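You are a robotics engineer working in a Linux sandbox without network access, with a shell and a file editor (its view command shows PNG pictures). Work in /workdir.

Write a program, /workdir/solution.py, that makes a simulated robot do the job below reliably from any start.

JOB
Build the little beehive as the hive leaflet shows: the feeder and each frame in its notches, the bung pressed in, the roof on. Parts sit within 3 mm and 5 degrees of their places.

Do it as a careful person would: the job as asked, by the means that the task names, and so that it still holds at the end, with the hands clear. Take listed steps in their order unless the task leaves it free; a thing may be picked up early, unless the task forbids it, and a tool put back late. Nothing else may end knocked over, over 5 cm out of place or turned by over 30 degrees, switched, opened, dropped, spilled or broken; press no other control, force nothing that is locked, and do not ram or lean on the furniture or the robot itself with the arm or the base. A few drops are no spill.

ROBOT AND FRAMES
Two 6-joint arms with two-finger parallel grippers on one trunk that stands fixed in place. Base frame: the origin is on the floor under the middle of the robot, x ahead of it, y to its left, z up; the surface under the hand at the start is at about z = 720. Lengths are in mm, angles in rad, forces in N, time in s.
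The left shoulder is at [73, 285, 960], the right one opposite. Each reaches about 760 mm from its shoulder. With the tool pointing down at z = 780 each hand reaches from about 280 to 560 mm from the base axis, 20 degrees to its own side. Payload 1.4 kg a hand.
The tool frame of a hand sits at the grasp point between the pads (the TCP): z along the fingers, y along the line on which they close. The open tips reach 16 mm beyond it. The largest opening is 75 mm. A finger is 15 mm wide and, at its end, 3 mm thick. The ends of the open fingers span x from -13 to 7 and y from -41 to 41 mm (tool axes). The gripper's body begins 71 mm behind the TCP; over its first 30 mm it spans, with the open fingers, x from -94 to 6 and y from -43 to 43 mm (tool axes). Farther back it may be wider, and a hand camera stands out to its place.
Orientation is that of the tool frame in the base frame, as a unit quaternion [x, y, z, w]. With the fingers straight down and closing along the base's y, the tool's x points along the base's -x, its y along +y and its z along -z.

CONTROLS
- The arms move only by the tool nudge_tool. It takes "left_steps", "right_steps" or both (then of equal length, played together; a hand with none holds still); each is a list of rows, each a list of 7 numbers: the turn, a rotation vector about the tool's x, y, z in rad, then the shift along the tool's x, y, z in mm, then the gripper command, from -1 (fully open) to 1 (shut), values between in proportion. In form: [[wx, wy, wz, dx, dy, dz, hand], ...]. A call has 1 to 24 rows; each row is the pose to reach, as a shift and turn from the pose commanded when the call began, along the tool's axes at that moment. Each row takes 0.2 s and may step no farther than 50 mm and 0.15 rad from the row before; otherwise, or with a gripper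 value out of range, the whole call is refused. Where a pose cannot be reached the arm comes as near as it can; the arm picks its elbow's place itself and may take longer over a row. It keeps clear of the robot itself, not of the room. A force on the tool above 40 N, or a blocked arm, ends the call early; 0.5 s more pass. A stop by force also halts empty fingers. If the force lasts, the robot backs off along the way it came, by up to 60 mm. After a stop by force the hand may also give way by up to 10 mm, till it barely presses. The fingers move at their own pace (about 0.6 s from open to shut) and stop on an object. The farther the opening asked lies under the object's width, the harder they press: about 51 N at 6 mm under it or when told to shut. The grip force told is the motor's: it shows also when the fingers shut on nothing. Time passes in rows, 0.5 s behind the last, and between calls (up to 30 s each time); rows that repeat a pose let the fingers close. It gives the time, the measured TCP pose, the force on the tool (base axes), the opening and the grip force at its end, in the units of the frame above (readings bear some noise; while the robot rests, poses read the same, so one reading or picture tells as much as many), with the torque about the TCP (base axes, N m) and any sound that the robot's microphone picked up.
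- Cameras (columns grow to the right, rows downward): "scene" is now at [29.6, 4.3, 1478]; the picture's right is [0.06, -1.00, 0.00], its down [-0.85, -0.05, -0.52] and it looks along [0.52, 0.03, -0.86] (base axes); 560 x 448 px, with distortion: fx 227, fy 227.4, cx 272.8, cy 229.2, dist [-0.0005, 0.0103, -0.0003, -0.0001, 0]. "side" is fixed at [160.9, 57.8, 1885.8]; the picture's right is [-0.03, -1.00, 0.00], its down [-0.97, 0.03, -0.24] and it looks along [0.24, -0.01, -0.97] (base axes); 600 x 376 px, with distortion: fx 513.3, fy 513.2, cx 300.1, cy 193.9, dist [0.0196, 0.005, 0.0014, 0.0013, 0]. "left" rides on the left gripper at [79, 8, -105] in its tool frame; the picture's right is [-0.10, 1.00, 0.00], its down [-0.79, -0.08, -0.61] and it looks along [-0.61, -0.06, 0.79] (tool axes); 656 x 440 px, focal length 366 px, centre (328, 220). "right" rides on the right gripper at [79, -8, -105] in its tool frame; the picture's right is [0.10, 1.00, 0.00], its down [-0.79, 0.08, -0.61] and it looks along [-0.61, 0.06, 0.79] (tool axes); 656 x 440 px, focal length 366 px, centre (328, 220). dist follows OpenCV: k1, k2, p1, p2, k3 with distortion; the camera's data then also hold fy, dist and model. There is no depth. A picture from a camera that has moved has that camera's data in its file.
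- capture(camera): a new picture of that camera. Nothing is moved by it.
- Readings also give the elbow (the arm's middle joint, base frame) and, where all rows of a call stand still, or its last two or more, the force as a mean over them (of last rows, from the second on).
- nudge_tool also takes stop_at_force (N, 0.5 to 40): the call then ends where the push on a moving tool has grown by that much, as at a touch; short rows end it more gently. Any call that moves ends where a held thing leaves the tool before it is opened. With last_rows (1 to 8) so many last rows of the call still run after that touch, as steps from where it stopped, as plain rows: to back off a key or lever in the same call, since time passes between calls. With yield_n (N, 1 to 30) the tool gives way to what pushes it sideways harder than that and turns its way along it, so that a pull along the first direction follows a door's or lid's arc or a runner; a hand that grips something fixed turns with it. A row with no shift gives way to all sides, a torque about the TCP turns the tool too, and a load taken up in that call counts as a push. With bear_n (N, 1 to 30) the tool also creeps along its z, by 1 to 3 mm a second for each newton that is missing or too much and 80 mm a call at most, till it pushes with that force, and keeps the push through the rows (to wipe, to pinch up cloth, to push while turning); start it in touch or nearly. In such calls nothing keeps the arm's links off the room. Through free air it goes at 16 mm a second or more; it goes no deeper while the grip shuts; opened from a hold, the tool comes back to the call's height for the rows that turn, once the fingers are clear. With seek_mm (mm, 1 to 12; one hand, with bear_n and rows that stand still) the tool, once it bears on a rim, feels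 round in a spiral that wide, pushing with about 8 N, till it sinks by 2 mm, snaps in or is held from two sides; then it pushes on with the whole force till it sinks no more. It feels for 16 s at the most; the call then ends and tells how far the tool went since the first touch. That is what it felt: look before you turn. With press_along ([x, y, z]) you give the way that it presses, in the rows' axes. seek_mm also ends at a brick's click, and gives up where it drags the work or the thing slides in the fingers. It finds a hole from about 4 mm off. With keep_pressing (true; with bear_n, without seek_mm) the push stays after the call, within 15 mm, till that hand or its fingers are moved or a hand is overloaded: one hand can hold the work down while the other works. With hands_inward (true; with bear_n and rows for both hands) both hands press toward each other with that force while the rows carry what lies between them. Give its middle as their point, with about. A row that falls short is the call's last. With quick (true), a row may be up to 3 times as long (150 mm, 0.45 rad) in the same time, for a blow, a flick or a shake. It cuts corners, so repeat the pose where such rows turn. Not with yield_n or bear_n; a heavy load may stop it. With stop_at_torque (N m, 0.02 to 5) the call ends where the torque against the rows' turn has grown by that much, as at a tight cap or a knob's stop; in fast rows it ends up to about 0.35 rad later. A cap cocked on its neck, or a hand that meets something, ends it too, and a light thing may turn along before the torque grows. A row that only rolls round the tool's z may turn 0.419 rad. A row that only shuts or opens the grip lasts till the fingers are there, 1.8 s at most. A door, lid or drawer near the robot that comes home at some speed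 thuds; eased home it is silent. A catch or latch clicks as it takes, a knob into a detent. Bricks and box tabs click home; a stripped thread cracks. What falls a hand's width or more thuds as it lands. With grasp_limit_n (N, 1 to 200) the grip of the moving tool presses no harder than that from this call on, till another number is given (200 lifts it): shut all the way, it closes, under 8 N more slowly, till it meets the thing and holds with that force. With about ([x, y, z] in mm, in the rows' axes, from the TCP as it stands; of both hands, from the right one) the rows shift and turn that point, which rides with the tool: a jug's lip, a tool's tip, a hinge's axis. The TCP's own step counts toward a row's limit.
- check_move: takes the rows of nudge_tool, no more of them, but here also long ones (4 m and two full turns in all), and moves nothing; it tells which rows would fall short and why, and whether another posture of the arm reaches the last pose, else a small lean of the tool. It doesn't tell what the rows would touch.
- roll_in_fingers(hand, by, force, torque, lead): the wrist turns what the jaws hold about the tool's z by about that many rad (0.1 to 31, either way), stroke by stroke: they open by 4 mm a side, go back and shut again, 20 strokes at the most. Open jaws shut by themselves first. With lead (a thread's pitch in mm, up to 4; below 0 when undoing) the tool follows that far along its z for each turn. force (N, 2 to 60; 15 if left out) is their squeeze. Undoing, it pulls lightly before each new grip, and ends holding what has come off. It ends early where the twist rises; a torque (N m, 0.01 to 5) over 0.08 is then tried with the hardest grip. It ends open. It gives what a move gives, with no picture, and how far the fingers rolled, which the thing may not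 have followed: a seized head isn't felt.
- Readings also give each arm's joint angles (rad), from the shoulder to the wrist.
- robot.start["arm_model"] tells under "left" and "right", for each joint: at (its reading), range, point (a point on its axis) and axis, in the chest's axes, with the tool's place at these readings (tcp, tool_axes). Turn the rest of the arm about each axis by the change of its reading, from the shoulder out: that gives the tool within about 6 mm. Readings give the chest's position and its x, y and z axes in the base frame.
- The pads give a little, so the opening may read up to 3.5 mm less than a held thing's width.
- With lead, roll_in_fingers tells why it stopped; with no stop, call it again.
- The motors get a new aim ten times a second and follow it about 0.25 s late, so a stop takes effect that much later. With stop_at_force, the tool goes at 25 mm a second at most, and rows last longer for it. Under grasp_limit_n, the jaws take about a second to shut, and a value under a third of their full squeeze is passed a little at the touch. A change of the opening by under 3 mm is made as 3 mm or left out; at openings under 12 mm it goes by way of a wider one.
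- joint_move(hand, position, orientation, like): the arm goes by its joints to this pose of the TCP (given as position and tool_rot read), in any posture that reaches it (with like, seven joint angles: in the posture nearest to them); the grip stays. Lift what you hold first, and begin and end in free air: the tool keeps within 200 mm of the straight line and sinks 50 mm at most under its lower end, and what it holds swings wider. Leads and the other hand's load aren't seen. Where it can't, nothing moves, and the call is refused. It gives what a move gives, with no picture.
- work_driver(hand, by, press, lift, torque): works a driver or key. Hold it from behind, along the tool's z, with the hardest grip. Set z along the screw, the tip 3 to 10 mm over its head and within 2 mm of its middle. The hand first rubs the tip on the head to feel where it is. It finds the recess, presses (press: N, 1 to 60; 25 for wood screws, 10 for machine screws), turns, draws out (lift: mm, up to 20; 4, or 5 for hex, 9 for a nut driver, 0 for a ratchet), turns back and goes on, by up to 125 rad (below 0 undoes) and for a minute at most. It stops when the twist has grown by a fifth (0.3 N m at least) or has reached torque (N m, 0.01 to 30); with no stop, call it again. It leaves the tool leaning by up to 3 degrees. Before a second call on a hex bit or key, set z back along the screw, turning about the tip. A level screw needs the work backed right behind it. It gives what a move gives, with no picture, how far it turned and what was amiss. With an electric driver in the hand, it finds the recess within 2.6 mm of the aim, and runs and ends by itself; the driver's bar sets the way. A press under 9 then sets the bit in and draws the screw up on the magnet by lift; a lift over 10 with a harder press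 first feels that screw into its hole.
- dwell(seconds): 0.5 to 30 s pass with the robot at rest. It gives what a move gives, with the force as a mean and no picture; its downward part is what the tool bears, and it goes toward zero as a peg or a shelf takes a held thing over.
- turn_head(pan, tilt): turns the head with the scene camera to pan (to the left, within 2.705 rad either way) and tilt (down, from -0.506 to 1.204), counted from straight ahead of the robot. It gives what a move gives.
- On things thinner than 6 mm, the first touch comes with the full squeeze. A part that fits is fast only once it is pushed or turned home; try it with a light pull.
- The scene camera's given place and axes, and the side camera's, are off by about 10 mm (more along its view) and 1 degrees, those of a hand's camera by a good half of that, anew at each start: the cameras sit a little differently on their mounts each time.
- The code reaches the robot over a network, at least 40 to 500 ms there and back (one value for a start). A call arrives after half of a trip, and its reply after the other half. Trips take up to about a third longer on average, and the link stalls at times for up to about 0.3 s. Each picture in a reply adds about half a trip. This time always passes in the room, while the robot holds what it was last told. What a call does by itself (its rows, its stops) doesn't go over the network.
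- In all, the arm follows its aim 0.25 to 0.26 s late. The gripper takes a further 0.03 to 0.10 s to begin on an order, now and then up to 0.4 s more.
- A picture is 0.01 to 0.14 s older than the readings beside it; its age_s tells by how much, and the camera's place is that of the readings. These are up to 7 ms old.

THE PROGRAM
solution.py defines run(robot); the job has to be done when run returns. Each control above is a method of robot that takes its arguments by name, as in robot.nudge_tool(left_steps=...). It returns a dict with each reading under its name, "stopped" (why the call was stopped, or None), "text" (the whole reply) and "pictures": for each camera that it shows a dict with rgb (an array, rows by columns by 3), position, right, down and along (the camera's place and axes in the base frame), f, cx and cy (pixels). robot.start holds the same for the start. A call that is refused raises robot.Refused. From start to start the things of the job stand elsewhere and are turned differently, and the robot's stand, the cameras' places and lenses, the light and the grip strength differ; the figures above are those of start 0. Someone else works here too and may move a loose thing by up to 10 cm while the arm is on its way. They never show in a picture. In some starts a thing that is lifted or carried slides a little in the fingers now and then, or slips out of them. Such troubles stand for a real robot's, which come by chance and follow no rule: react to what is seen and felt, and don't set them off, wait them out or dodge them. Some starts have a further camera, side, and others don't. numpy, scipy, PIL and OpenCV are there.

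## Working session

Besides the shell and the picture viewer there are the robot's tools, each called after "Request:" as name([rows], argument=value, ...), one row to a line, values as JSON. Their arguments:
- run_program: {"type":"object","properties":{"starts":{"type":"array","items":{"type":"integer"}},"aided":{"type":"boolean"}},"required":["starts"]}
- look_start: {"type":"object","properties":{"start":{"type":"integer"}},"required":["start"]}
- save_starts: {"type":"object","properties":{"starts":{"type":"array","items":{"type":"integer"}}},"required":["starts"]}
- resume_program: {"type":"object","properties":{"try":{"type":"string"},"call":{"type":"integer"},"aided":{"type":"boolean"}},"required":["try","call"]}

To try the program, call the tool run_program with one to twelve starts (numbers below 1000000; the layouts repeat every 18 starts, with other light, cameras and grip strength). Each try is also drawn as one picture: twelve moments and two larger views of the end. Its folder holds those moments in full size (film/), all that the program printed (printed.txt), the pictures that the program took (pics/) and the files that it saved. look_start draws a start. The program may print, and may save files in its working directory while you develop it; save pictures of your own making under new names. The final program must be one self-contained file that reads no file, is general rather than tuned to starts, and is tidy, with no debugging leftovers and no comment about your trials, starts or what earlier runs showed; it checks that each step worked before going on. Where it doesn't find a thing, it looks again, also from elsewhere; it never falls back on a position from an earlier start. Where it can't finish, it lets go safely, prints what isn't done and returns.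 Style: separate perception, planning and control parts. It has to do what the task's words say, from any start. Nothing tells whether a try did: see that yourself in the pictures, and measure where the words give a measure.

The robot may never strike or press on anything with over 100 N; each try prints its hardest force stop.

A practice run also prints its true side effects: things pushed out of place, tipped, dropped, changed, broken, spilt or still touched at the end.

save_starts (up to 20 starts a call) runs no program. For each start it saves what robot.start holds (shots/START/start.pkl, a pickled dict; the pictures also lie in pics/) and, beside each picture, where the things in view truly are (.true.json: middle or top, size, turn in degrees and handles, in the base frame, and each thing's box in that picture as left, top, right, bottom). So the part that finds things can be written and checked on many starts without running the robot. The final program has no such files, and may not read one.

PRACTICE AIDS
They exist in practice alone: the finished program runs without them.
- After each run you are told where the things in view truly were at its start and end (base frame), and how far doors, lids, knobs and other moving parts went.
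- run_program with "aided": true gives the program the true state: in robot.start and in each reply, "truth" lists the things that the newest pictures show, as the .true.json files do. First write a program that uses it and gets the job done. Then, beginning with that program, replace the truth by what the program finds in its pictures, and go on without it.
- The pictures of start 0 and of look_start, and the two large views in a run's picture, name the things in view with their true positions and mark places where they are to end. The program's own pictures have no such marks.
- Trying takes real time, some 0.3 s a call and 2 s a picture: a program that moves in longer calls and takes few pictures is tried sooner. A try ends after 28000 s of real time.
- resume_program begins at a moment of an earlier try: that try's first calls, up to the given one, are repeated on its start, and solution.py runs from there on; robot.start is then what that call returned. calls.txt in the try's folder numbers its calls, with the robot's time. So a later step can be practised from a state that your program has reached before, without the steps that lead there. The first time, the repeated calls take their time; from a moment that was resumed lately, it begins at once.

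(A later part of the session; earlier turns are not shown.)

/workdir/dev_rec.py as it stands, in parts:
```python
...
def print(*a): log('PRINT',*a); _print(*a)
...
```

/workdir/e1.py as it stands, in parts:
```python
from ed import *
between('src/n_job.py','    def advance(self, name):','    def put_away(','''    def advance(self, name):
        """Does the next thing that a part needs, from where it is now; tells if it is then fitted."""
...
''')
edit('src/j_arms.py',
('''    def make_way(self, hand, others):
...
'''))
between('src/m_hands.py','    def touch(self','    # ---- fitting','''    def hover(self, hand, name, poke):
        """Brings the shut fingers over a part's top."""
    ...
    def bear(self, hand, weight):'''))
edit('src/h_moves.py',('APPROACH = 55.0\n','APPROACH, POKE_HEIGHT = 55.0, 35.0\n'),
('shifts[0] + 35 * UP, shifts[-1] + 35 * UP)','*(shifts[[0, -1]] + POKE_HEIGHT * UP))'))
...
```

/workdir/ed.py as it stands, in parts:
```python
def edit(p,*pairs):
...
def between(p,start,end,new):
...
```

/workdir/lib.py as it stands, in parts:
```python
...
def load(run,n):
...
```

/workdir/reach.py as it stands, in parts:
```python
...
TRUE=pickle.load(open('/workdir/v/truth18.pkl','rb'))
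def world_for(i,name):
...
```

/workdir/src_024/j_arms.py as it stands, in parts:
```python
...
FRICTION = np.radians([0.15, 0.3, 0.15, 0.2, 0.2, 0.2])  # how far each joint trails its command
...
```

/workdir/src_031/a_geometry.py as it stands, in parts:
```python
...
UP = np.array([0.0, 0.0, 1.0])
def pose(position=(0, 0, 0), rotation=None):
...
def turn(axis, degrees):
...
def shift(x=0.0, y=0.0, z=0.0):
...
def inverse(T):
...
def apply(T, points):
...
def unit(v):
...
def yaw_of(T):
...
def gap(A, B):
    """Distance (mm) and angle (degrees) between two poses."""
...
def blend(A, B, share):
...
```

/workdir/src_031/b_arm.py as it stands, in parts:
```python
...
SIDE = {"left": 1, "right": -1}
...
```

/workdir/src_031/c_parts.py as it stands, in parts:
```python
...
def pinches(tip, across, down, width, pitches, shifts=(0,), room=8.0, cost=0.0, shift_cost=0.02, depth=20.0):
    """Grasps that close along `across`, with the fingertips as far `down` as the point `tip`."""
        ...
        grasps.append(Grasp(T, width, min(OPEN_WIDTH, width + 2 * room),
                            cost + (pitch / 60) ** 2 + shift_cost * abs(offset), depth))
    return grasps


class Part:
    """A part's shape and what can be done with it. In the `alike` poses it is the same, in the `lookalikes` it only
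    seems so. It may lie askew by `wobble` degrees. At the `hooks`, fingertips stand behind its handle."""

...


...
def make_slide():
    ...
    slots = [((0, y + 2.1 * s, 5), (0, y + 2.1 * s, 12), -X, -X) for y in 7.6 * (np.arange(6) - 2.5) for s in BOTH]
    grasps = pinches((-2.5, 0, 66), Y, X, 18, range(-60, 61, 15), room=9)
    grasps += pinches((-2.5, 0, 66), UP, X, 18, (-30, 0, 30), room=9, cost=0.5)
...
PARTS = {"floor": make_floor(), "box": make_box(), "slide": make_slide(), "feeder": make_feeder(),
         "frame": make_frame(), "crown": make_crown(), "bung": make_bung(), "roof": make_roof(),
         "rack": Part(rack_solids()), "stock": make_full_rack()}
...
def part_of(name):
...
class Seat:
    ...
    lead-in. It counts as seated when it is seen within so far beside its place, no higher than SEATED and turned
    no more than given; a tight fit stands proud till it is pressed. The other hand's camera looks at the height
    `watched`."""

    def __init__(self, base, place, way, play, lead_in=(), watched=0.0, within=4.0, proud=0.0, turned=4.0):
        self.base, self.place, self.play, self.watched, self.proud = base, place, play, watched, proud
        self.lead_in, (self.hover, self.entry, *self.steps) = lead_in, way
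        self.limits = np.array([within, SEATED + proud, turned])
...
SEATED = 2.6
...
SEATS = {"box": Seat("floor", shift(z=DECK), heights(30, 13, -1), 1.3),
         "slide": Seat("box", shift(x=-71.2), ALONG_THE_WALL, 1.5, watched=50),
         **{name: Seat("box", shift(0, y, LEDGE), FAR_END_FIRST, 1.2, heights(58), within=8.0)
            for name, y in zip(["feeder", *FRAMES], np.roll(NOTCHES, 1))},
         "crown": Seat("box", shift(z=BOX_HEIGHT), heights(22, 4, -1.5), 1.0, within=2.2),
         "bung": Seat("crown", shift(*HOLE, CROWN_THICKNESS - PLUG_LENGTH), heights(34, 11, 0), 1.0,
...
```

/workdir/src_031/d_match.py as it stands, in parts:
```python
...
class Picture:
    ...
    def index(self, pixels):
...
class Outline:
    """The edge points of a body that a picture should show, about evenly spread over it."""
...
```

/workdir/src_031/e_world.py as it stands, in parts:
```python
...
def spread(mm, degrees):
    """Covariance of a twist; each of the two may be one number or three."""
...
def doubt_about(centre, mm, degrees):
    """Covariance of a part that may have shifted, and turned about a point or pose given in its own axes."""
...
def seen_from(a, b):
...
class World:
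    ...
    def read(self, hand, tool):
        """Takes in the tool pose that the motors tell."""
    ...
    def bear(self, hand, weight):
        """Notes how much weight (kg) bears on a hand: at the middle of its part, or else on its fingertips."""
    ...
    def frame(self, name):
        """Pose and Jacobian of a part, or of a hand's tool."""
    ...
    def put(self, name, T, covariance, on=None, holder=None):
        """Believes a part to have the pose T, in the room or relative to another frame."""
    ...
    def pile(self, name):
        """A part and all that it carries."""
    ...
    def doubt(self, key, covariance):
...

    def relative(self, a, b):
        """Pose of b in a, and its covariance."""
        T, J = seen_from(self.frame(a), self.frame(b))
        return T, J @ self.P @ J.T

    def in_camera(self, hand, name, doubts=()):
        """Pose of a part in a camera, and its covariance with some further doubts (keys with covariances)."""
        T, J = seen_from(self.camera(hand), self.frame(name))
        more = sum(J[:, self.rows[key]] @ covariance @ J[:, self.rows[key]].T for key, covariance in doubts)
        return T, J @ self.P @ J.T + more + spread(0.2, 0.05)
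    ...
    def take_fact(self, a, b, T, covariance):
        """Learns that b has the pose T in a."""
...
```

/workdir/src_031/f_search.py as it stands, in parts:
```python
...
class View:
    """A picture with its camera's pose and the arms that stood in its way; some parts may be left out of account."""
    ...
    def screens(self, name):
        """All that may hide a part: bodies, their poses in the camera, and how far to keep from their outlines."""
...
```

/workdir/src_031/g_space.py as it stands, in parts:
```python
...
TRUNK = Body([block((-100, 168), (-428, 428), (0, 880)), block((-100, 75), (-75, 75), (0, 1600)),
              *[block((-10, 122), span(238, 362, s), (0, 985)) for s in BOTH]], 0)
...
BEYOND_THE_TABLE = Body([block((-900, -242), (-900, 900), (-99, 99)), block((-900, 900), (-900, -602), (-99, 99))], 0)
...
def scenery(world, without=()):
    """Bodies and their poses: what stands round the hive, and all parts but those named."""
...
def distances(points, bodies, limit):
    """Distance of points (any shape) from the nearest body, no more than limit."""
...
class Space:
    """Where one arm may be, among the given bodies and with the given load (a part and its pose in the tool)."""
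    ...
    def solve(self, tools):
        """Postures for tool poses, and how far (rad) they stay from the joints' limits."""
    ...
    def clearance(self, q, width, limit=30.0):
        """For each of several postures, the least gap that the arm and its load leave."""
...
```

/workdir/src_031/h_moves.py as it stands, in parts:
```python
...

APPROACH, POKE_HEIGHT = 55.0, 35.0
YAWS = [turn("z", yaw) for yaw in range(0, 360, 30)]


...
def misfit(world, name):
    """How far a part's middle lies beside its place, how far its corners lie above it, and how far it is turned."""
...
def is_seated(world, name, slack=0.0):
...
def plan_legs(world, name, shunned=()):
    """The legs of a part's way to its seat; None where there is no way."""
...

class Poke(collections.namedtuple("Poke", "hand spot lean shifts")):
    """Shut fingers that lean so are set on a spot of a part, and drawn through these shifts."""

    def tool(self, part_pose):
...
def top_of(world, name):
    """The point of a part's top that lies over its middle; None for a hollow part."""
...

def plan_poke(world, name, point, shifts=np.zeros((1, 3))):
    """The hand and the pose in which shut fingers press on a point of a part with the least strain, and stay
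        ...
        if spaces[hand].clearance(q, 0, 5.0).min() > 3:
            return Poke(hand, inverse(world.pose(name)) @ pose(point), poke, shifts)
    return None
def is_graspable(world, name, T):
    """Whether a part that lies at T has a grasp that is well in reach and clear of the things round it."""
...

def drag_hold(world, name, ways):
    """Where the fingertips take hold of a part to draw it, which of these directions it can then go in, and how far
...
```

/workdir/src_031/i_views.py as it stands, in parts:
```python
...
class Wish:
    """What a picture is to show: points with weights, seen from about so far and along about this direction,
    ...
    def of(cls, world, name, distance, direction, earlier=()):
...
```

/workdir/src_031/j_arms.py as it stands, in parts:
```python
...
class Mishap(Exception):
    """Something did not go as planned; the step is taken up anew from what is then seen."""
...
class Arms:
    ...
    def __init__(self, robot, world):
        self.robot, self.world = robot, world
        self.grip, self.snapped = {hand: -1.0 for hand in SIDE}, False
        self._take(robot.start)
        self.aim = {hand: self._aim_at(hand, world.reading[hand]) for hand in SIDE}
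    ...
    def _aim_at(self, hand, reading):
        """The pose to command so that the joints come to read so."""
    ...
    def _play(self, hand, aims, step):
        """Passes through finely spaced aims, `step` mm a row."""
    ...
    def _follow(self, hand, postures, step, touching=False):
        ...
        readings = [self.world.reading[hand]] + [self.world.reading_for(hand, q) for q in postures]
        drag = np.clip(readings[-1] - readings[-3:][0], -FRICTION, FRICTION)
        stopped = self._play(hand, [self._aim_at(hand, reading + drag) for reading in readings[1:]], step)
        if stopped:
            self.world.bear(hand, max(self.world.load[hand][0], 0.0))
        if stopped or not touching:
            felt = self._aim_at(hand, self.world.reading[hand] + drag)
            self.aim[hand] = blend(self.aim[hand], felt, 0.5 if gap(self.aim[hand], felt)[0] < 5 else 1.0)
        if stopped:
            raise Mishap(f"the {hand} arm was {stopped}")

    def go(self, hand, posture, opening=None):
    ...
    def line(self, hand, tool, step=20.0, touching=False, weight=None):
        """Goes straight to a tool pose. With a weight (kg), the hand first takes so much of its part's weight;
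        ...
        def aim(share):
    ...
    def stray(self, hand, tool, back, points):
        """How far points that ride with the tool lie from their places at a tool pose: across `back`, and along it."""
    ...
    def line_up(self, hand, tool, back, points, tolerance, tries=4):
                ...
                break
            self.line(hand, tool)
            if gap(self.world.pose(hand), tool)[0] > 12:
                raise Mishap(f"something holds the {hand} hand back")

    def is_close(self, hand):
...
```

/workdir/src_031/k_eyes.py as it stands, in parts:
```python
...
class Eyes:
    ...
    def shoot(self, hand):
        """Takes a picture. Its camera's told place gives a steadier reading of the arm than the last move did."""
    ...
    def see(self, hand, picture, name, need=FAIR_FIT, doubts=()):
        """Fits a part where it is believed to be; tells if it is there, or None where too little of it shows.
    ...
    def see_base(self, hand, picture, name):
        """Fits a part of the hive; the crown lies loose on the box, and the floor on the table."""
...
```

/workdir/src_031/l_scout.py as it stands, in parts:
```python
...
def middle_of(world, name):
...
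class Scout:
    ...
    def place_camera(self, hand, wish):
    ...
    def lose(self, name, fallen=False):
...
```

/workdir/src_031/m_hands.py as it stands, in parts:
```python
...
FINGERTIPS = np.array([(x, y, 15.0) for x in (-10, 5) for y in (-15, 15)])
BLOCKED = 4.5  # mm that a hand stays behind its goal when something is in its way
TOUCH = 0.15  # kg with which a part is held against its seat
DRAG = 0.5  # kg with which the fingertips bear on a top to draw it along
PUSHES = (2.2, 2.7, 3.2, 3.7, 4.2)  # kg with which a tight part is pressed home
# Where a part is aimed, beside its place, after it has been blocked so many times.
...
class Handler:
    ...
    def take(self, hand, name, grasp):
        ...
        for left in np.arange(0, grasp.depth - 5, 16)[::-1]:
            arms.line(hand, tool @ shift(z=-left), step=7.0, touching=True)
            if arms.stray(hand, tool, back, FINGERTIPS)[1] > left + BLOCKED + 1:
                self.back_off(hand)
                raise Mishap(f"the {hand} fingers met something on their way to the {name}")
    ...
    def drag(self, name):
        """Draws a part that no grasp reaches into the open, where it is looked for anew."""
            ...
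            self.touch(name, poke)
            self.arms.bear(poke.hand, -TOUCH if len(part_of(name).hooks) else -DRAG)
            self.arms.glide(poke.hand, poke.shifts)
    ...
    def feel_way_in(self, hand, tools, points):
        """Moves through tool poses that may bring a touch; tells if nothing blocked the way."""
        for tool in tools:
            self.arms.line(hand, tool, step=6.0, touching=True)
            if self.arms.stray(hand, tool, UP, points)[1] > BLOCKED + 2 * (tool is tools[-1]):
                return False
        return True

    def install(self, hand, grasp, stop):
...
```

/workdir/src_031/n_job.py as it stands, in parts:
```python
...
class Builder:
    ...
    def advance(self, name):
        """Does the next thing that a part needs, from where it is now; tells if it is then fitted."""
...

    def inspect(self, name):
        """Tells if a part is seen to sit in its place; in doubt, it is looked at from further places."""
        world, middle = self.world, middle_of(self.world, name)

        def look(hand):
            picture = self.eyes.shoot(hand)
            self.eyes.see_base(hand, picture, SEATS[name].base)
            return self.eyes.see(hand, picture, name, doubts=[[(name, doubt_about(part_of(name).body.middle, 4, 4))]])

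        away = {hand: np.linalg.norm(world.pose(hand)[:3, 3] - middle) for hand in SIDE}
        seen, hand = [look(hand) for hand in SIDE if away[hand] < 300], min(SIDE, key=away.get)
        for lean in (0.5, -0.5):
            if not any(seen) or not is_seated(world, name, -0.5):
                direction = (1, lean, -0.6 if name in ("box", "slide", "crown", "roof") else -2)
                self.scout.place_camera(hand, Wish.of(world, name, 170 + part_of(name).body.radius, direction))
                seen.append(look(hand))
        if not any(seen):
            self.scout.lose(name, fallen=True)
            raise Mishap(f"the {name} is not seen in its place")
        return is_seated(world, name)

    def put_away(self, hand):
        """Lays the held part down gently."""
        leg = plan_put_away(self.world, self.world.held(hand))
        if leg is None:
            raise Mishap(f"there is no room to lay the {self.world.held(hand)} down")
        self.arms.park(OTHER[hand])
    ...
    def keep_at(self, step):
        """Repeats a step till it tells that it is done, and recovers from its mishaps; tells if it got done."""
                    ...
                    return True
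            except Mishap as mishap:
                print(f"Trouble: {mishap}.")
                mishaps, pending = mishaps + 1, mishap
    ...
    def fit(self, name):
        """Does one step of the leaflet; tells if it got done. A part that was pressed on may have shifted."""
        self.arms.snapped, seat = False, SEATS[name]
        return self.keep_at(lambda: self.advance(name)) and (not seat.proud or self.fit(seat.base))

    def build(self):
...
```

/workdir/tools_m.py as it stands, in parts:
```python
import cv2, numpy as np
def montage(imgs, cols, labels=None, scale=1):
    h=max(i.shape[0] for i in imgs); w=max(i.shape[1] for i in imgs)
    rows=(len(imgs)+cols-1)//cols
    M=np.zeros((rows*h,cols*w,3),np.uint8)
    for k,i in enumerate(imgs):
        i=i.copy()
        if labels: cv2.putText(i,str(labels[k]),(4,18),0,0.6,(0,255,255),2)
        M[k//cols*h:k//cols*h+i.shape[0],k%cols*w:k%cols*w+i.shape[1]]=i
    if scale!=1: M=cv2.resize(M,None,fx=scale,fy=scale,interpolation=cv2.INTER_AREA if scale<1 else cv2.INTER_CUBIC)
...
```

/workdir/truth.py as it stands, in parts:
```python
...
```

```bash
cd /workdir; cat > crown.py <<'E'
from lib import *
for run in sys.argv[1:]:
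    N=len(glob.glob('runs/%s/s[0-9]*.pkl'%run)); print(run)
    for n in range(N-45,N+1):
        d=pickle.load(open('runs/%s/s%03d.pkl'%(run,n),'rb'))['world']
        if d['holder'].get('crown')!='box' or d['holder'].get('roof')=='box': continue
        w,h,p=load(run,n); e=Eyes(None,w); T=w.value['crown']; was=T[:3,3].copy()
        v=View(w,h,p); cnt=[len(Outline(p,part_of(k).body,v.back@w.pose(k),v.screens(k))) for k in ('box','crown')]
        if min(cnt)<60: continue
        w.put('crown',shift(*T[:2,3],105)@turn('z',yaw_of(T)),spread((3,3,.1),(.03,.03,1.5)),on='box',holder='box')
        a=e.see_base(h,p,'box'); b=e.see(h,p,'crown'); a=e.see(h,p,'box'); T,C=w.relative('box','crown')
        print('  ',n,h[0],cnt,a,b,'was',was.round(1),'now',T[:2,3].round(1),'%.1f'%yaw_of(T),'sd',np.sqrt(np.diag(C))[:2].round(1),'view',unit(w.pose('crown')[:3,3]-v.eye).round(1),'%.0f'%np.linalg.norm(w.pose('crown')[:3,3]-v.eye),'bung',w.holder.get('bung'))
E
export OMP_NUM_THREADS=1 OPENBLAS_NUM_THREADS=1; python crown.py 031_start94 031_start100 031_start107 031_start96 031_start105 | sed 's/  */ /g'
```

```text
031_start94
 132 l [203, 385] True True was [ 1.1 -0.5 106.5] now [1.9 0. ] 0.2 sd [1.1 0.9] view [ 0.8 -0.6 -0.1] 365 bung None
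 134 r [143, 572] True True was [ 0.8 1.3 106.2] now [-0.1 0.1] 0.4 sd [0.3 0.3] view [ 0.7 0.4 -0.6] 313 bung None
031_start100
 110 l [76, 333] True True was [ 1. 1.4 105.6] now [0.5 0.8] -0.1 sd [0.6 0.4] view [ 0.9 -0.1 -0.3] 252 bung right
 111 r [102, 337] True True was [ 0.8 1.3 105.7] now [1.6 0.9] -0.0 sd [0.3 0.3] view [ 0.3 0.8 -0.5] 230 bung right
 112 l [76, 315] True True was [ 0.8 1.4 105.7] now [0.9 0.9] -0.1 sd [0.6 0.4] view [ 0.9 -0.1 -0.3] 252 bung right
 113 r [108, 346] True True was [ 0.8 1.4 105.7] now [1.5 0.9] -0.1 sd [0.3 0.3] view [ 0.3 0.8 -0.5] 233 bung right
 114 l [77, 324] True True was [ 1. 1.5 105.7] now [0.7 0.9] -0.1 sd [0.6 0.4] view [ 0.9 -0.1 -0.3] 252 bung right
 115 r [117, 334] True True was [ 0.9 1.5 105.7] now [1.6 0.9] 0.1 sd [0.3 0.3] view [ 0.3 0.9 -0.4] 231 bung right
 116 l [76, 318] True True was [ 0.9 1.5 105.7] now [0.8 1.1] -0.1 sd [0.6 0.4] view [ 0.9 -0.1 -0.3] 252 bung right
 117 r [113, 351] True True was [ 0.8 1.6 105.7] now [1.6 0.7] 0.0 sd [0.3 0.3] view [ 0.3 0.8 -0.5] 236 bung right
 118 l [77, 327] True True was [ 0.2 2.4 105.7] now [0.9 1.2] -0.1 sd [0.6 0.5] view [ 0.9 -0.1 -0.3] 252 bung right
 119 r [91, 338] True True was [ 0.4 2. 105.7] now [1.5 0.8] 0.0 sd [0.3 0.3] view [ 0.3 0.9 -0.4] 230 bung right
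 120 l [77, 317] True True was [ 0.4 2. 105.7] now [-0.2 1.4] 0.3 sd [0.8 0.6] view [ 0.9 -0.1 -0.3] 251 bung right
 121 r [93, 348] True True was [ 0.3 2.1 105.7] now [1.2 0.3] 0.3 sd [0.3 0.3] view [ 0.3 0.8 -0.5] 234 bung right
 122 l [77, 327] True True was [ 0.3 2.3 105.7] now [-0.4 1.4] 0.5 sd [0.9 0.7] view [ 0.9 -0.1 -0.3] 251 bung right
 123 r [88, 332] True True was [ 0.3 2.3 105.7] now [1.4 0.2] 0.1 sd [0.3 0.3] view [ 0.3 0.9 -0.4] 227 bung right
 124 l [77, 312] True True was [ 0.3 2.3 105.7] now [0.8 1.1] 0.1 sd [0.6 0.5] view [ 0.9 -0.1 -0.3] 252 bung right
 125 r [92, 354] True True was [ 0.3 2.1 105.7] now [1.7 0.7] -0.0 sd [0.3 0.3] view [ 0.3 0.8 -0.5] 234 bung right
 126 l [76, 330] True True was [ 0.8 1.5 105.7] now [0.5 1.1] -0.0 sd [0.6 0.5] view [ 0.9 -0.1 -0.3] 252 bung right
 127 r [104, 334] True True was [ 0.6 1.8 105.7] now [ 0.6 -0.4] -0.4 sd [0.3 0.3] view [ 0.3 0.9 -0.4] 226 bung right
 128 l [76, 313] True True was [ 0.4 1.8 105.7] now [-0.4 -0.7] -0.5 sd [0.5 0.4] view [ 0.9 -0.1 -0.3] 251 bung right
 129 r [94, 352] True True was [ 0.1 0.4 105.7] now [ 0.7 -0.6] -0.2 sd [0.3 0.3] view [ 0.3 0.8 -0.5] 233 bung right
 130 l [70, 331] True True was [ -0.7 0.3 105.7] now [-0.9 -1. ] -0.6 sd [0.5 0.4] view [ 0.9 -0.1 -0.3] 251 bung right
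 131 r [76, 334] True True was [ -0.7 -0. 105.7] now [ 0.6 -0.6] -0.3 sd [0.3 0.3] view [ 0.3 0.9 -0.4] 229 bung right
 132 l [70, 318] True True was [ -0.7 -0.1 105.7] now [-0.9 -1. ] -0.6 sd [0.5 0.4] view [ 0.9 -0.1 -0.3] 251 bung right
 133 l [68, 344] True True was [ -0.7 -0.1 105.7] now [-0.8 -1.2] -0.6 sd [0.5 0.4] view [ 0.9 -0.1 -0.3] 251 bung crown
 134 r [191, 470] True True was [ -0.7 -0.2 105.7] now [ 0.2 -0.9] -0.7 sd [0.3 0.3] view [ 0.3 0.8 -0.6] 272 bung crown
 135 r [97, 509] True True was [ -0.8 -0.5 105.6] now [-0.1 -0.7] -0.7 sd [0.2 0.3] view [ 0.4 0.6 -0.6] 241 bung crown
 136 r [92, 505] True True was [ -0.7 -0.4 105.6] now [-0.6 -0.6] -1.1 sd [0.2 0.3] view [ 0.4 0.6 -0.7] 240 bung crown
 137 r [97, 517] True True was [ -0.6 -0.7 105.6] now [-0.4 -0.9] -0.8 sd [0.2 0.3] view [ 0.4 0.6 -0.7] 243 bung crown
 140 l [120, 258] True True was [ -0.4 -1. 105.6] now [-0.1 0.5] -0.5 sd [0.9 1.2] view [ 0.5 -0.8 -0.2] 536 bung crown
 147 r [204, 223] True True was [ -0.4 -1. 105.6] now [ 0.1 -1.1] -0.3 sd [0.3 0.3] view [ 0.6 0.4 -0.6] 381 bung crown
 149 r [199, 136] True True was [ -0.4 -1. 105.6] now [-0. -1.2] -0.3 sd [0.3 0.4] view [ 0.6 0.4 -0.6] 381 bung crown
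 151 r [199, 152] True True was [ -0.4 -1. 105.6] now [-0.1 -1.1] -0.3 sd [0.3 0.4] view [ 0.6 0.4 -0.6] 380 bung crown
031_start107
 131 r [121, 489] True True was [ -0.2 1.6 105.4] now [0.4 0.9] 0.5 sd [0.3 0.4] view [ 0.6 0.8 -0.4] 334 bung left
 133 r [117, 363] True True was [ 0.7 1.4 105.4] now [0.2 1.1] 0.6 sd [0.3 0.4] view [ 0.6 0.8 -0.4] 335 bung left
 134 l [61, 174] True True was [ 0.2 1.9 105.4] now [0.1 1.6] 0.0 sd [0.7 0.8] view [ 0.9 -0.2 -0.2] 97 bung left
 135 r [110, 332] True True was [ 0.1 1.9 105.4] now [0.2 1.6] 0.6 sd [0.3 0.4] view [ 0.6 0.8 -0.4] 335 bung left
 137 r [119, 358] True True was [ -0.1 2.1 105.4] now [-0. 2.1] 0.4 sd [0.3 0.4] view [ 0.6 0.8 -0.4] 336 bung left
 138 l [60, 225] True True was [ -0.1 2.6 105.4] now [1. 2.8] 0.1 sd [0.7 0.8] view [ 0.9 -0.2 -0.3] 98 bung left
 139 r [112, 330] True True was [ -0.3 2.7 105.4] now [0.2 3.3] 0.6 sd [0.3 0.4] view [ 0.6 0.8 -0.4] 337 bung left
 141 r [120, 369] True True was [ 0.1 3.4 105.4] now [0.3 3.3] 0.6 sd [0.4 0.4] view [ 0.6 0.8 -0.4] 337 bung left
 142 l [60, 220] True True was [ 0.2 3.7 105.4] now [-0.4 3.4] -0.1 sd [0.6 0.8] view [ 0.9 -0.2 -0.3] 98 bung left
 143 r [113, 331] True True was [ 0.2 3.7 105.4] now [-0.3 3.6] 0.3 sd [0.3 0.4] view [ 0.6 0.8 -0.4] 337 bung left
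 145 r [128, 438] True True was [ -0.1 4.1 105.4] now [-0.4 1.8] 0.1 sd [0.3 0.4] view [ 0.6 0.8 -0.4] 335 bung crown
 150 l [97, 108] True True was [ -0.5 1.5 105.3] now [-0.2 2.2] -0.0 sd [0.9 0.9] view [ 0.7 -0.7 -0.3] 500 bung crown
 157 r [95, 170] True True was [ -0.4 1.4 105.3] now [-0.5 -0.3] 0.1 sd [0.4 0.6] view [ 0.8 -0.5 -0.3] 197 bung crown
 158 l [117, 284] True True was [ -0.4 1.4 105.3] now [-0.1 1.3] -0.0 sd [0.4 0.5] view [ 0.5 -0.8 -0.4] 379 bung crown
 159 r [78, 87] True True was [ -0.4 1.4 105.3] now [-0.2 -0.1] 0.2 sd [0.5 0.7] view [ 0.8 -0.5 -0.2] 191 bung crown
 160 l [95, 186] True True was [ -0.4 1.5 105.3] now [-0. 0.7] -0.1 sd [0.3 0.4] view [ 0.5 -0.8 -0.4] 380 bung crown
 161 r [77, 75] True True was [ -0.4 1.5 105.3] now [ 0.1 -0.6] 0.1 sd [0.5 0.8] view [ 0.8 -0.5 -0.2] 192 bung crown
 162 l [94, 185] True True was [ -0.4 1.5 105.3] now [-0.1 0.7] -0.1 sd [0.3 0.4] view [ 0.5 -0.8 -0.4] 380 bung crown
 165 r [78, 94] True True was [ -0.4 1.5 105.3] now [-0.6 -2. ] -0.9 sd [0.6 0.8] view [ 0.8 -0.5 -0.2] 192 bung crown
 166 l [95, 189] True True was [ -0.4 1.5 105.3] now [-0.2 0.2] -0.1 sd [0.3 0.4] view [ 0.5 -0.8 -0.4] 380 bung crown
 169 r [79, 92] True True was [ -0.4 1.5 105.3] now [-0.7 -1.9] -0.8 sd [0.6 0.8] view [ 0.8 -0.5 -0.2] 192 bung crown
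 170 l [97, 186] True True was [ -0.4 1.5 105.3] now [-0. 0.1] -0.0 sd [0.3 0.4] view [ 0.5 -0.8 -0.4] 380 bung crown
031_start96
 109 l [188, 396] True True was [ 1.6 -1.1 106.3] now [ 1. -0.] 0.3 sd [1.2 1. ] view [ 0.8 -0.6 -0.1] 365 bung None
 117 l [72, 313] True True was [ 0.5 0.5 105.6] now [0.3 0.3] 0.5 sd [0.8 0.5] view [ 0.9 -0.2 -0.4] 248 bung right
 119 l [71, 285] True True was [ 0.7 0.7 105.5] now [0.2 0.3] 0.2 sd [0.8 0.5] view [ 0.9 -0.2 -0.4] 249 bung right
 121 l [71, 263] True True was [ 0.5 0.7 105.5] now [-0.1 -0.7] 0.2 sd [0.8 0.6] view [ 0.9 -0.2 -0.4] 248 bung right
 122 l [71, 299] True True was [ 0.5 0.2 105.5] now [-0.1 -0.8] 0.4 sd [0.8 0.6] view [ 0.9 -0.2 -0.4] 248 bung crown
 123 r [68, 382] True True was [ 0.5 -0.2 105.5] now [ 0.3 -0.8] 0.2 sd [0.3 0.3] view [ 0.3 0.9 -0.4] 241 bung crown
 128 l [83, 160] True True was [ 0.1 -0.7 105.5] now [ 1.6 -1.7] 0.6 sd [1.2 0.7] view [ 0.5 -0.8 -0.4] 469 bung crown
 129 l [70, 161] True True was [ 0.1 -0.7 105.5] now [-0.1 -1. ] 0.0 sd [2. 1.7] view [ 0.7 -0.7 -0.1] 506 bung crown
 136 r [231, 207] True True was [ 0.1 -0.7 105.5] now [ 0.1 -1.5] 0.3 sd [0.4 0.3] view [ 0.6 0.4 -0.6] 379 bung crown
 138 r [229, 120] True True was [ 0.2 -0.7 105.5] now [-0. -0.9] 0.6 sd [0.4 0.4] view [ 0.6 0.4 -0.6] 379 bung crown
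 142 r [227, 116] True True was [ 0.2 -0.7 105.5] now [-0.5 -0.4] -0.4 sd [0.4 0.4] view [ 0.6 0.4 -0.6] 379 bung crown
031_start105
 121 r [212, 464] True True was [ -0.4 0.1 105.7] now [0.2 0.4] -0.2 sd [0.3 0.4] view [ 0.3 0.8 -0.4] 366 bung None
 133 r [248, 201] True True was [ -0.1 -0.2 105.4] now [-0.4 -0.2] -0.1 sd [0.3 0.3] view [ 0.7 0.4 -0.6] 381 bung crown
 135 r [236, 135] True True was [ -0.1 -0.2 105.5] now [-0.4 0. ] 0.0 sd [0.3 0.4] view [ 0.7 0.4 -0.6] 381 bung crown
```

```bash
cd /workdir; cat > t_.py <<'E'
from ed import *
edit('c_parts.py',
('grasps = pinches((-2.5, 0, 66), Y, X, 18, range(-60, 61, 15), room=9)','grasps = pinches((-2.5, 0, 66), Y, X, 18, (-80, -70, *range(-60, 61, 15)), room=9)'),
('cost + (pitch / 60) ** 2 + shift_cost * abs(offset), depth))','cost + (pitch / 60) ** 2 + shift_cost * abs(offset), min(depth / c, 45.0)))'),
('''seems so. It may lie askew by `wobble` degrees. At the `hooks`, fingertips stand behind its handle."""''','''seems so. It may lie askew by `wobble` degrees. The `hooks` are spots on either side of its handle."""'''))
edit('h_moves.py',
('''class Poke(collections.namedtuple("Poke", "hand spot lean shifts")):
    """Shut fingers that lean so are set on a spot of a part, and drawn through these shifts."""
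''','''class Poke(collections.namedtuple("Poke", "hand spot lean shifts weight")):
    """Shut fingers that lean so are set on a spot of a part, and drawn through these shifts with this weight (kg)."""
'''),
('def plan_poke(world, name, point, shifts=np.zeros((1, 3))):','def plan_poke(world, name, point, shifts=np.zeros((1, 3)), weight=0.0):'),
('@ pose(point), poke, shifts)','@ pose(point), poke, shifts, weight)'),
('APPROACH, POKE_HEIGHT = 55.0, 35.0\n','APPROACH, POKE_HEIGHT = 55.0, 35.0\nTOUCH = 0.15  # kg with which a hand bears on what it is to stay in touch with\n'))
s=open('src/h_moves.py').read(); k=s.index('def drag_hold(')
s=s[:k]+'''def drag_holds(world, name, ways):
    """The holds by which fingertips can draw a part, the best first: where they stand, which of these directions it
    can go in, how far they move before it follows, how far it is drawn at most, and the weight (kg) to bear with.
    They pull on a handle from behind; on a bare top they slip a little, and would slide downhill."""
    part, T = part_of(name), world.pose(name)
    firm = 0.4 + 2 * part.mass
    if len(part.hooks):
        near, far = sorted(apply(T, part.hooks), key=lambda point: point[0])
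        pull = (near - far) * [1, 1, 0]
        homeward = ways @ unit(pull) > 0.85
        return [(far, homeward, 0.2 * pull, np.inf, TOUCH), (near + 0.1 * (far - near), homeward, 0 * pull, 62.0, firm)]
    normal = T[:3, np.abs(T[2, :3]).argmax()]
    return [(top_of(world, name), ways @ normal * normal[2] < 0.1, np.zeros(3), np.inf, firm)]


def plan_drag(world, name, step=12.0):
    """The poke by which a low part that no grasp reaches is drawn into the open; None if there is none."""
    part, T = part_of(name), world.pose(name)
    skin, size = apply(T, part.skin), part.body.high - part.body.low
    if top_of(world, name) is None or size[np.abs(T[2, :3]).argmax()] > size.min():
        return None
    shifts = np.array([(x, y, 0) for x in step * np.arange(-15, 16) for y in step * np.arange(-15, 16)])
    moves, start = shifts - shifts[:, None], len(shifts) // 2
    bodies = [(TRUNK, pose()), (BEYOND_THE_TABLE, world.pose("floor"))] + scenery(world, world.pile(name))
    gaps = distances(skin + 4 * UP + shifts[:, None], bodies, 15.0).min(1)
    lengths = np.linalg.norm(moves, axis=2)
    lengths *= (lengths < 1.5 * step) * (gaps > min(gaps[start], 3) - 1) * (1 + (15 - gaps) / 5)
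    worth_trying = (np.abs(shifts).max(1) < 4 * step) | ~(shifts / step % 2).any(1)
    graspable = functools.cache(lambda goal: is_graspable(world, name, pose(shifts[goal]) @ T))
    for point, possible, slack, farthest, weight in drag_holds(world, name, unit(moves)):
        costs, before = dijkstra(lengths * possible, indices=start, return_predecessors=True)
        for goal in np.argsort(costs)[1:np.isfinite(costs).sum()]:
            if worth_trying[goal] and graspable(goal):
                path = [goal]
                while path[0] != start:
                    path.insert(0, before[path[0]])
                way = [shifts[k] + slack for k in path[1:] if np.linalg.norm(shifts[k]) < farthest]
                poke = plan_poke(world, name, point, np.array([shifts[start], *way]), weight)
                if poke:
                    return poke
    return None
'''
open('src/h_moves.py','w').write(s)
edit('m_hands.py',
('''TOUCH = 0.15  # kg with which a part is held against its seat
DRAG = 0.5  # kg with which the fingertips bear on a top to draw it along
''',''),
('-TOUCH if len(part_of(name).hooks) else -DRAG','-poke.weight'),
('''        for tool in tools:
            self.arms.line(hand, tool, step=6.0, touching=True)
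            if self.arms.stray(hand, tool, UP, points)[1] > BLOCKED + 2 * (tool is tools[-1]):
                return False
        return True
''','''        return all(self.arms.feel(hand, tool, UP, points, BLOCKED + 2 * (tool is tools[-1])) for tool in tools)
'''),
('''            arms.line(hand, tool @ shift(z=-left), step=7.0, touching=True)
            if arms.stray(hand, tool, back, FINGERTIPS)[1] > left + BLOCKED + 1:
''','''            if not arms.feel(hand, tool @ shift(z=-left), back, FINGERTIPS, BLOCKED + 1):
'''))
edit('j_arms.py',
('''        drag = np.clip(readings[-1] - readings[-3:][0], -FRICTION, FRICTION)
        stopped = self._play(hand, [self._aim_at(hand, reading + drag) for reading in readings[1:]], step)
        if stopped:
            self.world.bear(hand, max(self.world.load[hand][0], 0.0))
        if stopped or not touching:
            felt = self._aim_at(hand, self.world.reading[hand] + drag)
            self.aim[hand] = blend(self.aim[hand], felt, 0.5 if gap(self.aim[hand], felt)[0] < 5 else 1.0)
        if stopped:
            raise Mishap(f"the {hand} arm was {stopped}")
''','''        self.drag[hand] = np.clip(readings[-1] - readings[-3:][0], -FRICTION, FRICTION)
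        stopped = self._play(hand, [self._aim_at(hand, reading + self.drag[hand]) for reading in readings[1:]], step)
        if stopped:
            self.world.bear(hand, max(self.world.load[hand][0], 0.0))
        if stopped or not touching:
            self._correct_aim(hand)
        if stopped:
            raise Mishap(f"the {hand} arm was {stopped}")

    def _correct_aim(self, hand):
        """Takes the last command for one that brings the arm to where it has come to rest."""
        felt = self._aim_at(hand, self.world.reading[hand] + self.drag[hand])
        self.aim[hand] = blend(self.aim[hand], felt, 0.5 if gap(self.aim[hand], felt)[0] < 5 else 1.0)
'''),
('''        self.grip, self.snapped = {hand: -1.0 for hand in SIDE}, False
''','''        self.grip, self.drag, self.snapped = {hand: -1.0 for hand in SIDE}, {}, False
'''),
('''            self.line(hand, tool)
            if gap(self.world.pose(hand), tool)[0] > 12:
                raise Mishap(f"something holds the {hand} hand back")
''','''            self.line(hand, tool, step=12.0)
            if gap(self.world.pose(hand), tool)[0] > 12:
                raise Mishap(f"something holds the {hand} hand back")

    def feel(self, hand, tool, back, points, shortfall):
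        """Goes slowly to a tool pose that may bring a touch; tells if the points got there but for the shortfall.
        A hand that stays behind is urged on once, since the joints' friction can hold it back too."""
        self.line(hand, tool, step=6.5, touching=True)
        if shortfall < self.stray(hand, tool, back, points)[1] < shortfall + 4:
            self._correct_aim(hand)
            self.line(hand, tool, step=6.5, touching=True)
        return self.stray(hand, tool, back, points)[1] < shortfall
'''))
edit('e_world.py',
('''    def relative(self, a, b):
        """Pose of b in a, and its covariance."""
        T, J = seen_from(self.frame(a), self.frame(b))
        return T, J @ self.P @ J.T
''','''    def relative(self, a, b):
        """Pose of b in a, and its covariance."""
        T, J = seen_from(self.frame(a), self.frame(b))
        return T, J @ self.P @ J.T

    def sideways_doubt(self, a, b):
        """By how much (mm) the place of b on a may be wrong."""
        return np.sqrt(np.linalg.eigvalsh(self.relative(a, b)[1][:2, :2]).max())
'''))
between('n_job.py','    def inspect(self, name):','    def put_away(self, hand):','''    def inspect(self, name):
        """Tells if a part is seen to sit in its place; in doubt, it is looked at from further places."""
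        world, seat, middle = self.world, SEATS[name], middle_of(self.world, name)

        def look(hand):
            picture = self.eyes.shoot(hand)
            self.eyes.see_base(hand, picture, seat.base)
            seen = self.eyes.see(hand, picture, name, doubts=[[(name, doubt_about(part_of(name).body.middle, 4, 4))]])
            if seen and seat.loose and misfit(world, name)[1] < SEATED:
                world.take_fact(seat.base, name, seat.place, spread((50, 50, 0.3), (0.1, 0.1, 20)))
            return seen

        away = {hand: np.linalg.norm(world.pose(hand)[:3, 3] - middle) for hand in SIDE}
        seen, hand = [look(hand) for hand in SIDE if away[hand] < 300], min(SIDE, key=away.get)
        for lean in (-0.5 * SIDE[hand], 0.5 * SIDE[hand]):
            unsure = seat.loose and world.sideways_doubt(seat.base, name) > 0.45
            if unsure or not any(seen) or not is_seated(world, name, -0.5):
                direction = (1, lean, -0.6 if name in ("box", "slide", "crown", "roof") else -2)
                self.scout.place_camera(hand, Wish.of(world, name, 170 + part_of(name).body.radius, direction))
                seen.append(look(hand))
        if not any(seen):
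            self.scout.lose(name, fallen=True)
            raise Mishap(f"the {name} is not seen in its place")
        return is_seated(world, name)

''')
edit('n_job.py',
('''        return self.keep_at(lambda: self.advance(name)) and (not seat.proud or self.fit(seat.base))
''','''        fitted = self.keep_at(lambda: self.advance(name))
        if fitted and seat.proud:
            self.world.doubt(seat.base, spread((2, 2, 0), (0, 0, 1)))
            return self.fit(seat.base)
        return fitted
'''),
('''            except Mishap as mishap:
''','''            except (Mishap, ArithmeticError, LookupError, ValueError) as mishap:
'''))
edit('c_parts.py',
('''no more than given; a tight fit stands proud till it is pressed. The other hand's camera looks at the height
    `watched`."""

    def __init__(self, base, place, way, play, lead_in=(), watched=0.0, within=4.0, proud=0.0, turned=4.0):
        self.base, self.place, self.play, self.watched, self.proud = base, place, play, watched, proud
''','''no more than given; a tight fit stands proud till it is pressed, and a loose one has nothing to guide it.
    The other hand's camera looks at the height `watched`."""

    def __init__(self, base, place, way, play, lead_in=(), watched=0.0, within=4.0, proud=0.0, turned=4.0, loose=False):
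        self.base, self.place, self.play, self.watched = base, place, play, watched
        self.proud, self.loose = proud, loose
'''),
('1.0, within=2.2),','1.0, within=2.0, loose=True),'))
E
python t_.py; cat ed.py; grep -n "def between" -A3 ed.py >/dev/null; sed -n '/def inspect/,/def put_away/p' src/n_job.py | tail -8; python --version
```

```text
def edit(p,*pairs):
    p='/workdir/src/'+p if '/' not in p else p
    s=open(p).read()
    for a,b in pairs:
        assert s.count(a)==1,(p,a,s.count(a)); s=s.replace(a,b)
    open(p,'w').write(s)
def between(p,start,end,new):
    p='/workdir/src/'+p if '/' not in p else p
    s=open(p).read(); a=s.index(start); b=s.index(end,a) if end else len(s); open(p,'w').write(s[:a]+new+s[b:])
                self.scout.place_camera(hand, Wish.of(world, name, 170 + part_of(name).body.radius, direction))
                seen.append(look(hand))
        if not any(seen):
            self.scout.lose(name, fallen=True)
            raise Mishap(f"the {name} is not seen in its place")
        return is_seated(world, name)

    def put_away(self, hand):
Python 3.13.15
```

```bash
cd /workdir; cat > mc.py <<'E'
# mc.py n_calibrations [layouts] [parts] : is there a plan for every part, with the arm errors met in real runs?
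from reach import *
if not os.path.exists('v/cals.pkl'):
    C=[]
    for r in sorted(glob.glob('runs/02[4-9]_start*')+glob.glob('runs/03[1-9]_start*')):
        n=len(glob.glob(r+'/s[0-9]*.pkl'))
        if n<70: continue
        d=pickle.load(open(r+'/s%03d.pkl'%n,'rb'))['world']; i=int(r.split('start')[1])%18
        F=d['value']['floor']@inverse(TRUE[i]['floor']); F=shift(*F[:2,3])@turn('z',yaw_of(F))
        C.append((r[5:],F,{k:v for k,v in d['value'].items() if isinstance(k,tuple) and k[1] in('offset','flex','base','mount')}))
    C.sort(key=lambda c:-sum((np.degrees(c[2][h,'offset'])**2).sum() for h in SIDE)); pickle.dump(C,open('v/cals.pkl','wb'))
C=pickle.load(open('v/cals.pkl','rb')); a,b=map(int,sys.argv[1].split(':'))
LAY=list(map(int,sys.argv[2].split(','))) if sys.argv[2:] and sys.argv[2]!='all' else range(18)
for tag,F,cal in C[a:b]:
    t0=time.time(); out=[]
    for i in LAY:
        for name in sys.argv[3:] or [n for n in SEATS if n not in('frame 2','frame 3','frame 4')]:
            w=world_for(i,name); w.value.update(cal)
            for n in w.holder: w.value[n]=F@w.value[n]
            note=''
            for k in range(4):
                L=plan_legs(w,name)
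                if L: break
                p=plan_drag(w,name)
                if not p: break
                d=p.shifts[-1]-(15*unit(p.shifts[-1]) if p.weight==TOUCH else 0); w.value[name]=pose(d)@w.value[name]; note+='%s%d'%('h' if p.weight==TOUCH else 't',np.linalg.norm(d))
            if not L or note or len(L)>2: out.append('%d %s %s%s'%(i,name,note,' x%d'%len(L) if L and len(L)>2 else '' if L else ' FAIL'))
    print(tag,'of',len(C),'%.0fs'%(time.time()-t0),'; '.join(out),flush=True)
E
export OMP_NUM_THREADS=1 OPENBLAS_NUM_THREADS=1; python why2.py 031_start102 21 slide 4 | tail -6; (nohup python mc.py 0:8 > v/mc.txt 2>&1 &) ; sleep 500; cat v/mc.txt
```

```text
goal [339.71  51.76 750.35] [323.76  51.77 810.36]
   right 21 18 [0.02 0.1  0.06] [-11.   0.  66.] [ 0.5   0.   -0.87] {'trunk': 4.6, 'self': 2.5}
   left 1 18 [1.04 0.88 0.85] [-17.   0.  66.] [ 0.34  0.   -0.94] {'box': -1.4, 'self': 3.6}
   right 1 18 [0.81 0.65 0.62] [-17.   0.  66.] [ 0.34  0.   -0.94] {'box': -1.4, 'self': 3.6}
   right 2 18 [0.9  0.81 0.77] [-15.   0.  66.] [ 0.5   0.   -0.87] {'box': 2.2, 'trunk': -1.5, 'self': 3.4}
None 24.02896738052368
031_start94 of 22 273s 0 roof h36; 2 roof h96; 3 roof h24; 4 roof t60h72; 6 roof h96; 10 roof h48; 12 slide t12; 15 slide t144; 17 roof t60h96
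029_start58 of 22 100s 0 roof h36; 2 roof h96; 3 roof h24; 4 roof t60h72; 6 roof h96; 10 roof h48; 12 slide t12; 15 slide t144; 17 roof t60h96
026_start40 of 22 102s 0 roof h36; 2 roof h96; 3 roof h24; 4 roof t60h72; 6 roof h96; 9 slide t12; 10 roof h48; 12 slide t12; 13 feeder  FAIL; 15 slide t144; 17 roof t60h96
```

```bash
cd /workdir; cat > t_.py <<'E'
from lib import *
w,_,_=load('031_start102',21); name='slide'; part=part_of(name); seat=SEATS[name]; place=w.pose('box')@seat.place
for pitch,tx,tz in itertools.product((-60,-64,-68,-72),(-2.5,-5),(66,70)):
    g=pinches((tx,0,tz),Y,X,18,(pitch,),room=9)[0]; sp=Space(w,'right',())
    q,m=sp.solve(np.array([place@g.T@shift(z=-d) for d in (0,22,55)]+[place@o@g.T for o in (seat.hover,seat.entry,*seat.steps[:3])]))
    print(pitch,tx,tz,(g.T@shift(z=8))[:3,3].round(),'trunk',Space(w,'right',[(TRUNK,pose())]).clearance(q,36,20).round(),'box',Space(w,'right',[(PARTS['box'].body,w.pose('box'))]).clearance(q[:3],36,20).round(1))
E
export OMP_NUM_THREADS=1 OPENBLAS_NUM_THREADS=1; python t_.py; cat v/mc.txt | tail -n +4
```

```text
-60 -2.5 66 [-15.   0.  66.] trunk [-1.  6. 20. 20. 20. 20. 20. 10.] box [ 2.2 16.  20. ]
-60 -2.5 70 [-15.   0.  70.] trunk [ 0. 10. 20. 20. 20. 20. 20. 13.] box [ 2.2 17.3 20. ]
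-60 -5 66 [-17.   0.  66.] trunk [-4.  5. 20. 20. 20. 20. 20.  8.] box [ 4.7 18.4 20. ]
-60 -5 70 [-17.   0.  70.] trunk [-2.  9. 20. 20. 20. 20. 20. 12.] box [ 4.7 19.6 20. ]
-64 -2.5 66 [-16.   0.  66.] trunk [ 7. 17. 20. 20. 20. 20. 20. 20.] box [ 0.7 13.8 20. ]
-64 -2.5 70 [-16.   0.  70.] trunk [ 9. 20. 20. 20. 20. 20. 20. 20.] box [ 0.7 15.3 20. ]
-64 -5 66 [-18.   0.  66.] trunk [ 5. 16. 20. 20. 20. 20. 20. 19.] box [ 3.2 16.3 20. ]
-64 -5 70 [-18.   0.  70.] trunk [ 8. 20. 20. 20. 20. 20. 20. 20.] box [ 3.2 17.5 20. ]
-68 -2.5 66 [-16.   0.  66.] trunk [17. 20. 20. 20. 20. 20. 20. 20.] box [-0.7 11.6 20. ]
-68 -2.5 70 [-16.   0.  70.] trunk [19. 20. 20. 20. 20. 20. 20. 20.] box [-0.7 13.1 20. ]
-68 -5 66 [-19.   0.  66.] trunk [15. 20. 20. 20. 20. 20. 20. 20.] box [ 1.8 14.  20. ]
-68 -5 70 [-19.   0.  70.] trunk [18. 20. 20. 20. 20. 20. 20. 20.] box [ 1.8 15.3 20. ]
-72 -2.5 66 [-17.   0.  66.] trunk [20. 20. 20. 20. 20. 20. 20. 20.] box [-2.2  9.3 20. ]
-72 -2.5 70 [-17.   0.  70.] trunk [20. 20. 20. 20. 20. 20. 20. 20.] box [-2.2 10.9 20. ]
-72 -5 66 [-20.   0.  66.] trunk [20. 20. 20. 20. 20. 20. 20. 20.] box [ 0.3 11.8 20. ]
-72 -5 70 [-20.   0.  70.] trunk [20. 20. 20. 20. 20. 20. 20. 20.] box [ 0.3 13.  20. ]
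```

```bash
cd /workdir; cat > t_.py <<'E'
from ed import *
edit('c_parts.py',
('grasps = pinches((-2.5, 0, 66), Y, X, 18, (-80, -70, *range(-60, 61, 15)), room=9)','grasps = pinches((-2.5, 0, 66), Y, X, 18, range(-60, 61, 15), room=9) + pinches((-5, 0, 67), Y, X, 18, (-65,), room=9)'))
E
python t_.py; export OMP_NUM_THREADS=1 OPENBLAS_NUM_THREADS=1; python why2.py 031_start102 21 slide 2 | tail -3; sleep 300; cat v/mc.txt | tail -n +4
```

```text
   left 18 18 [0.97 0.96 0.92] [-18.   0.  67.] [ 0.42  0.   -0.91] {'box': 2.9}
   right 18 18 [0.89 0.73 0.69] [-18.   0.  67.] [ 0.42  0.   -0.91] {'box': 2.9}
None 18.84203267097473
026_start49 of 22 170s 2 roof h72; 3 slide t12t12t12t12 FAIL; 4 roof h120; 6 roof h72; 9 slide t12; 10 roof h24; 12 slide t12t12t12t12 FAIL; 12 bung  FAIL; 13 slide t12t12t12t12 FAIL; 13 feeder  FAIL; 15 slide  FAIL; 17 roof h144
024_start29 of 22 95s 2 roof h48; 4 roof h96; 6 feeder  FAIL; 6 roof h48; 12 slide t12; 15 slide t72; 17 roof h120
```

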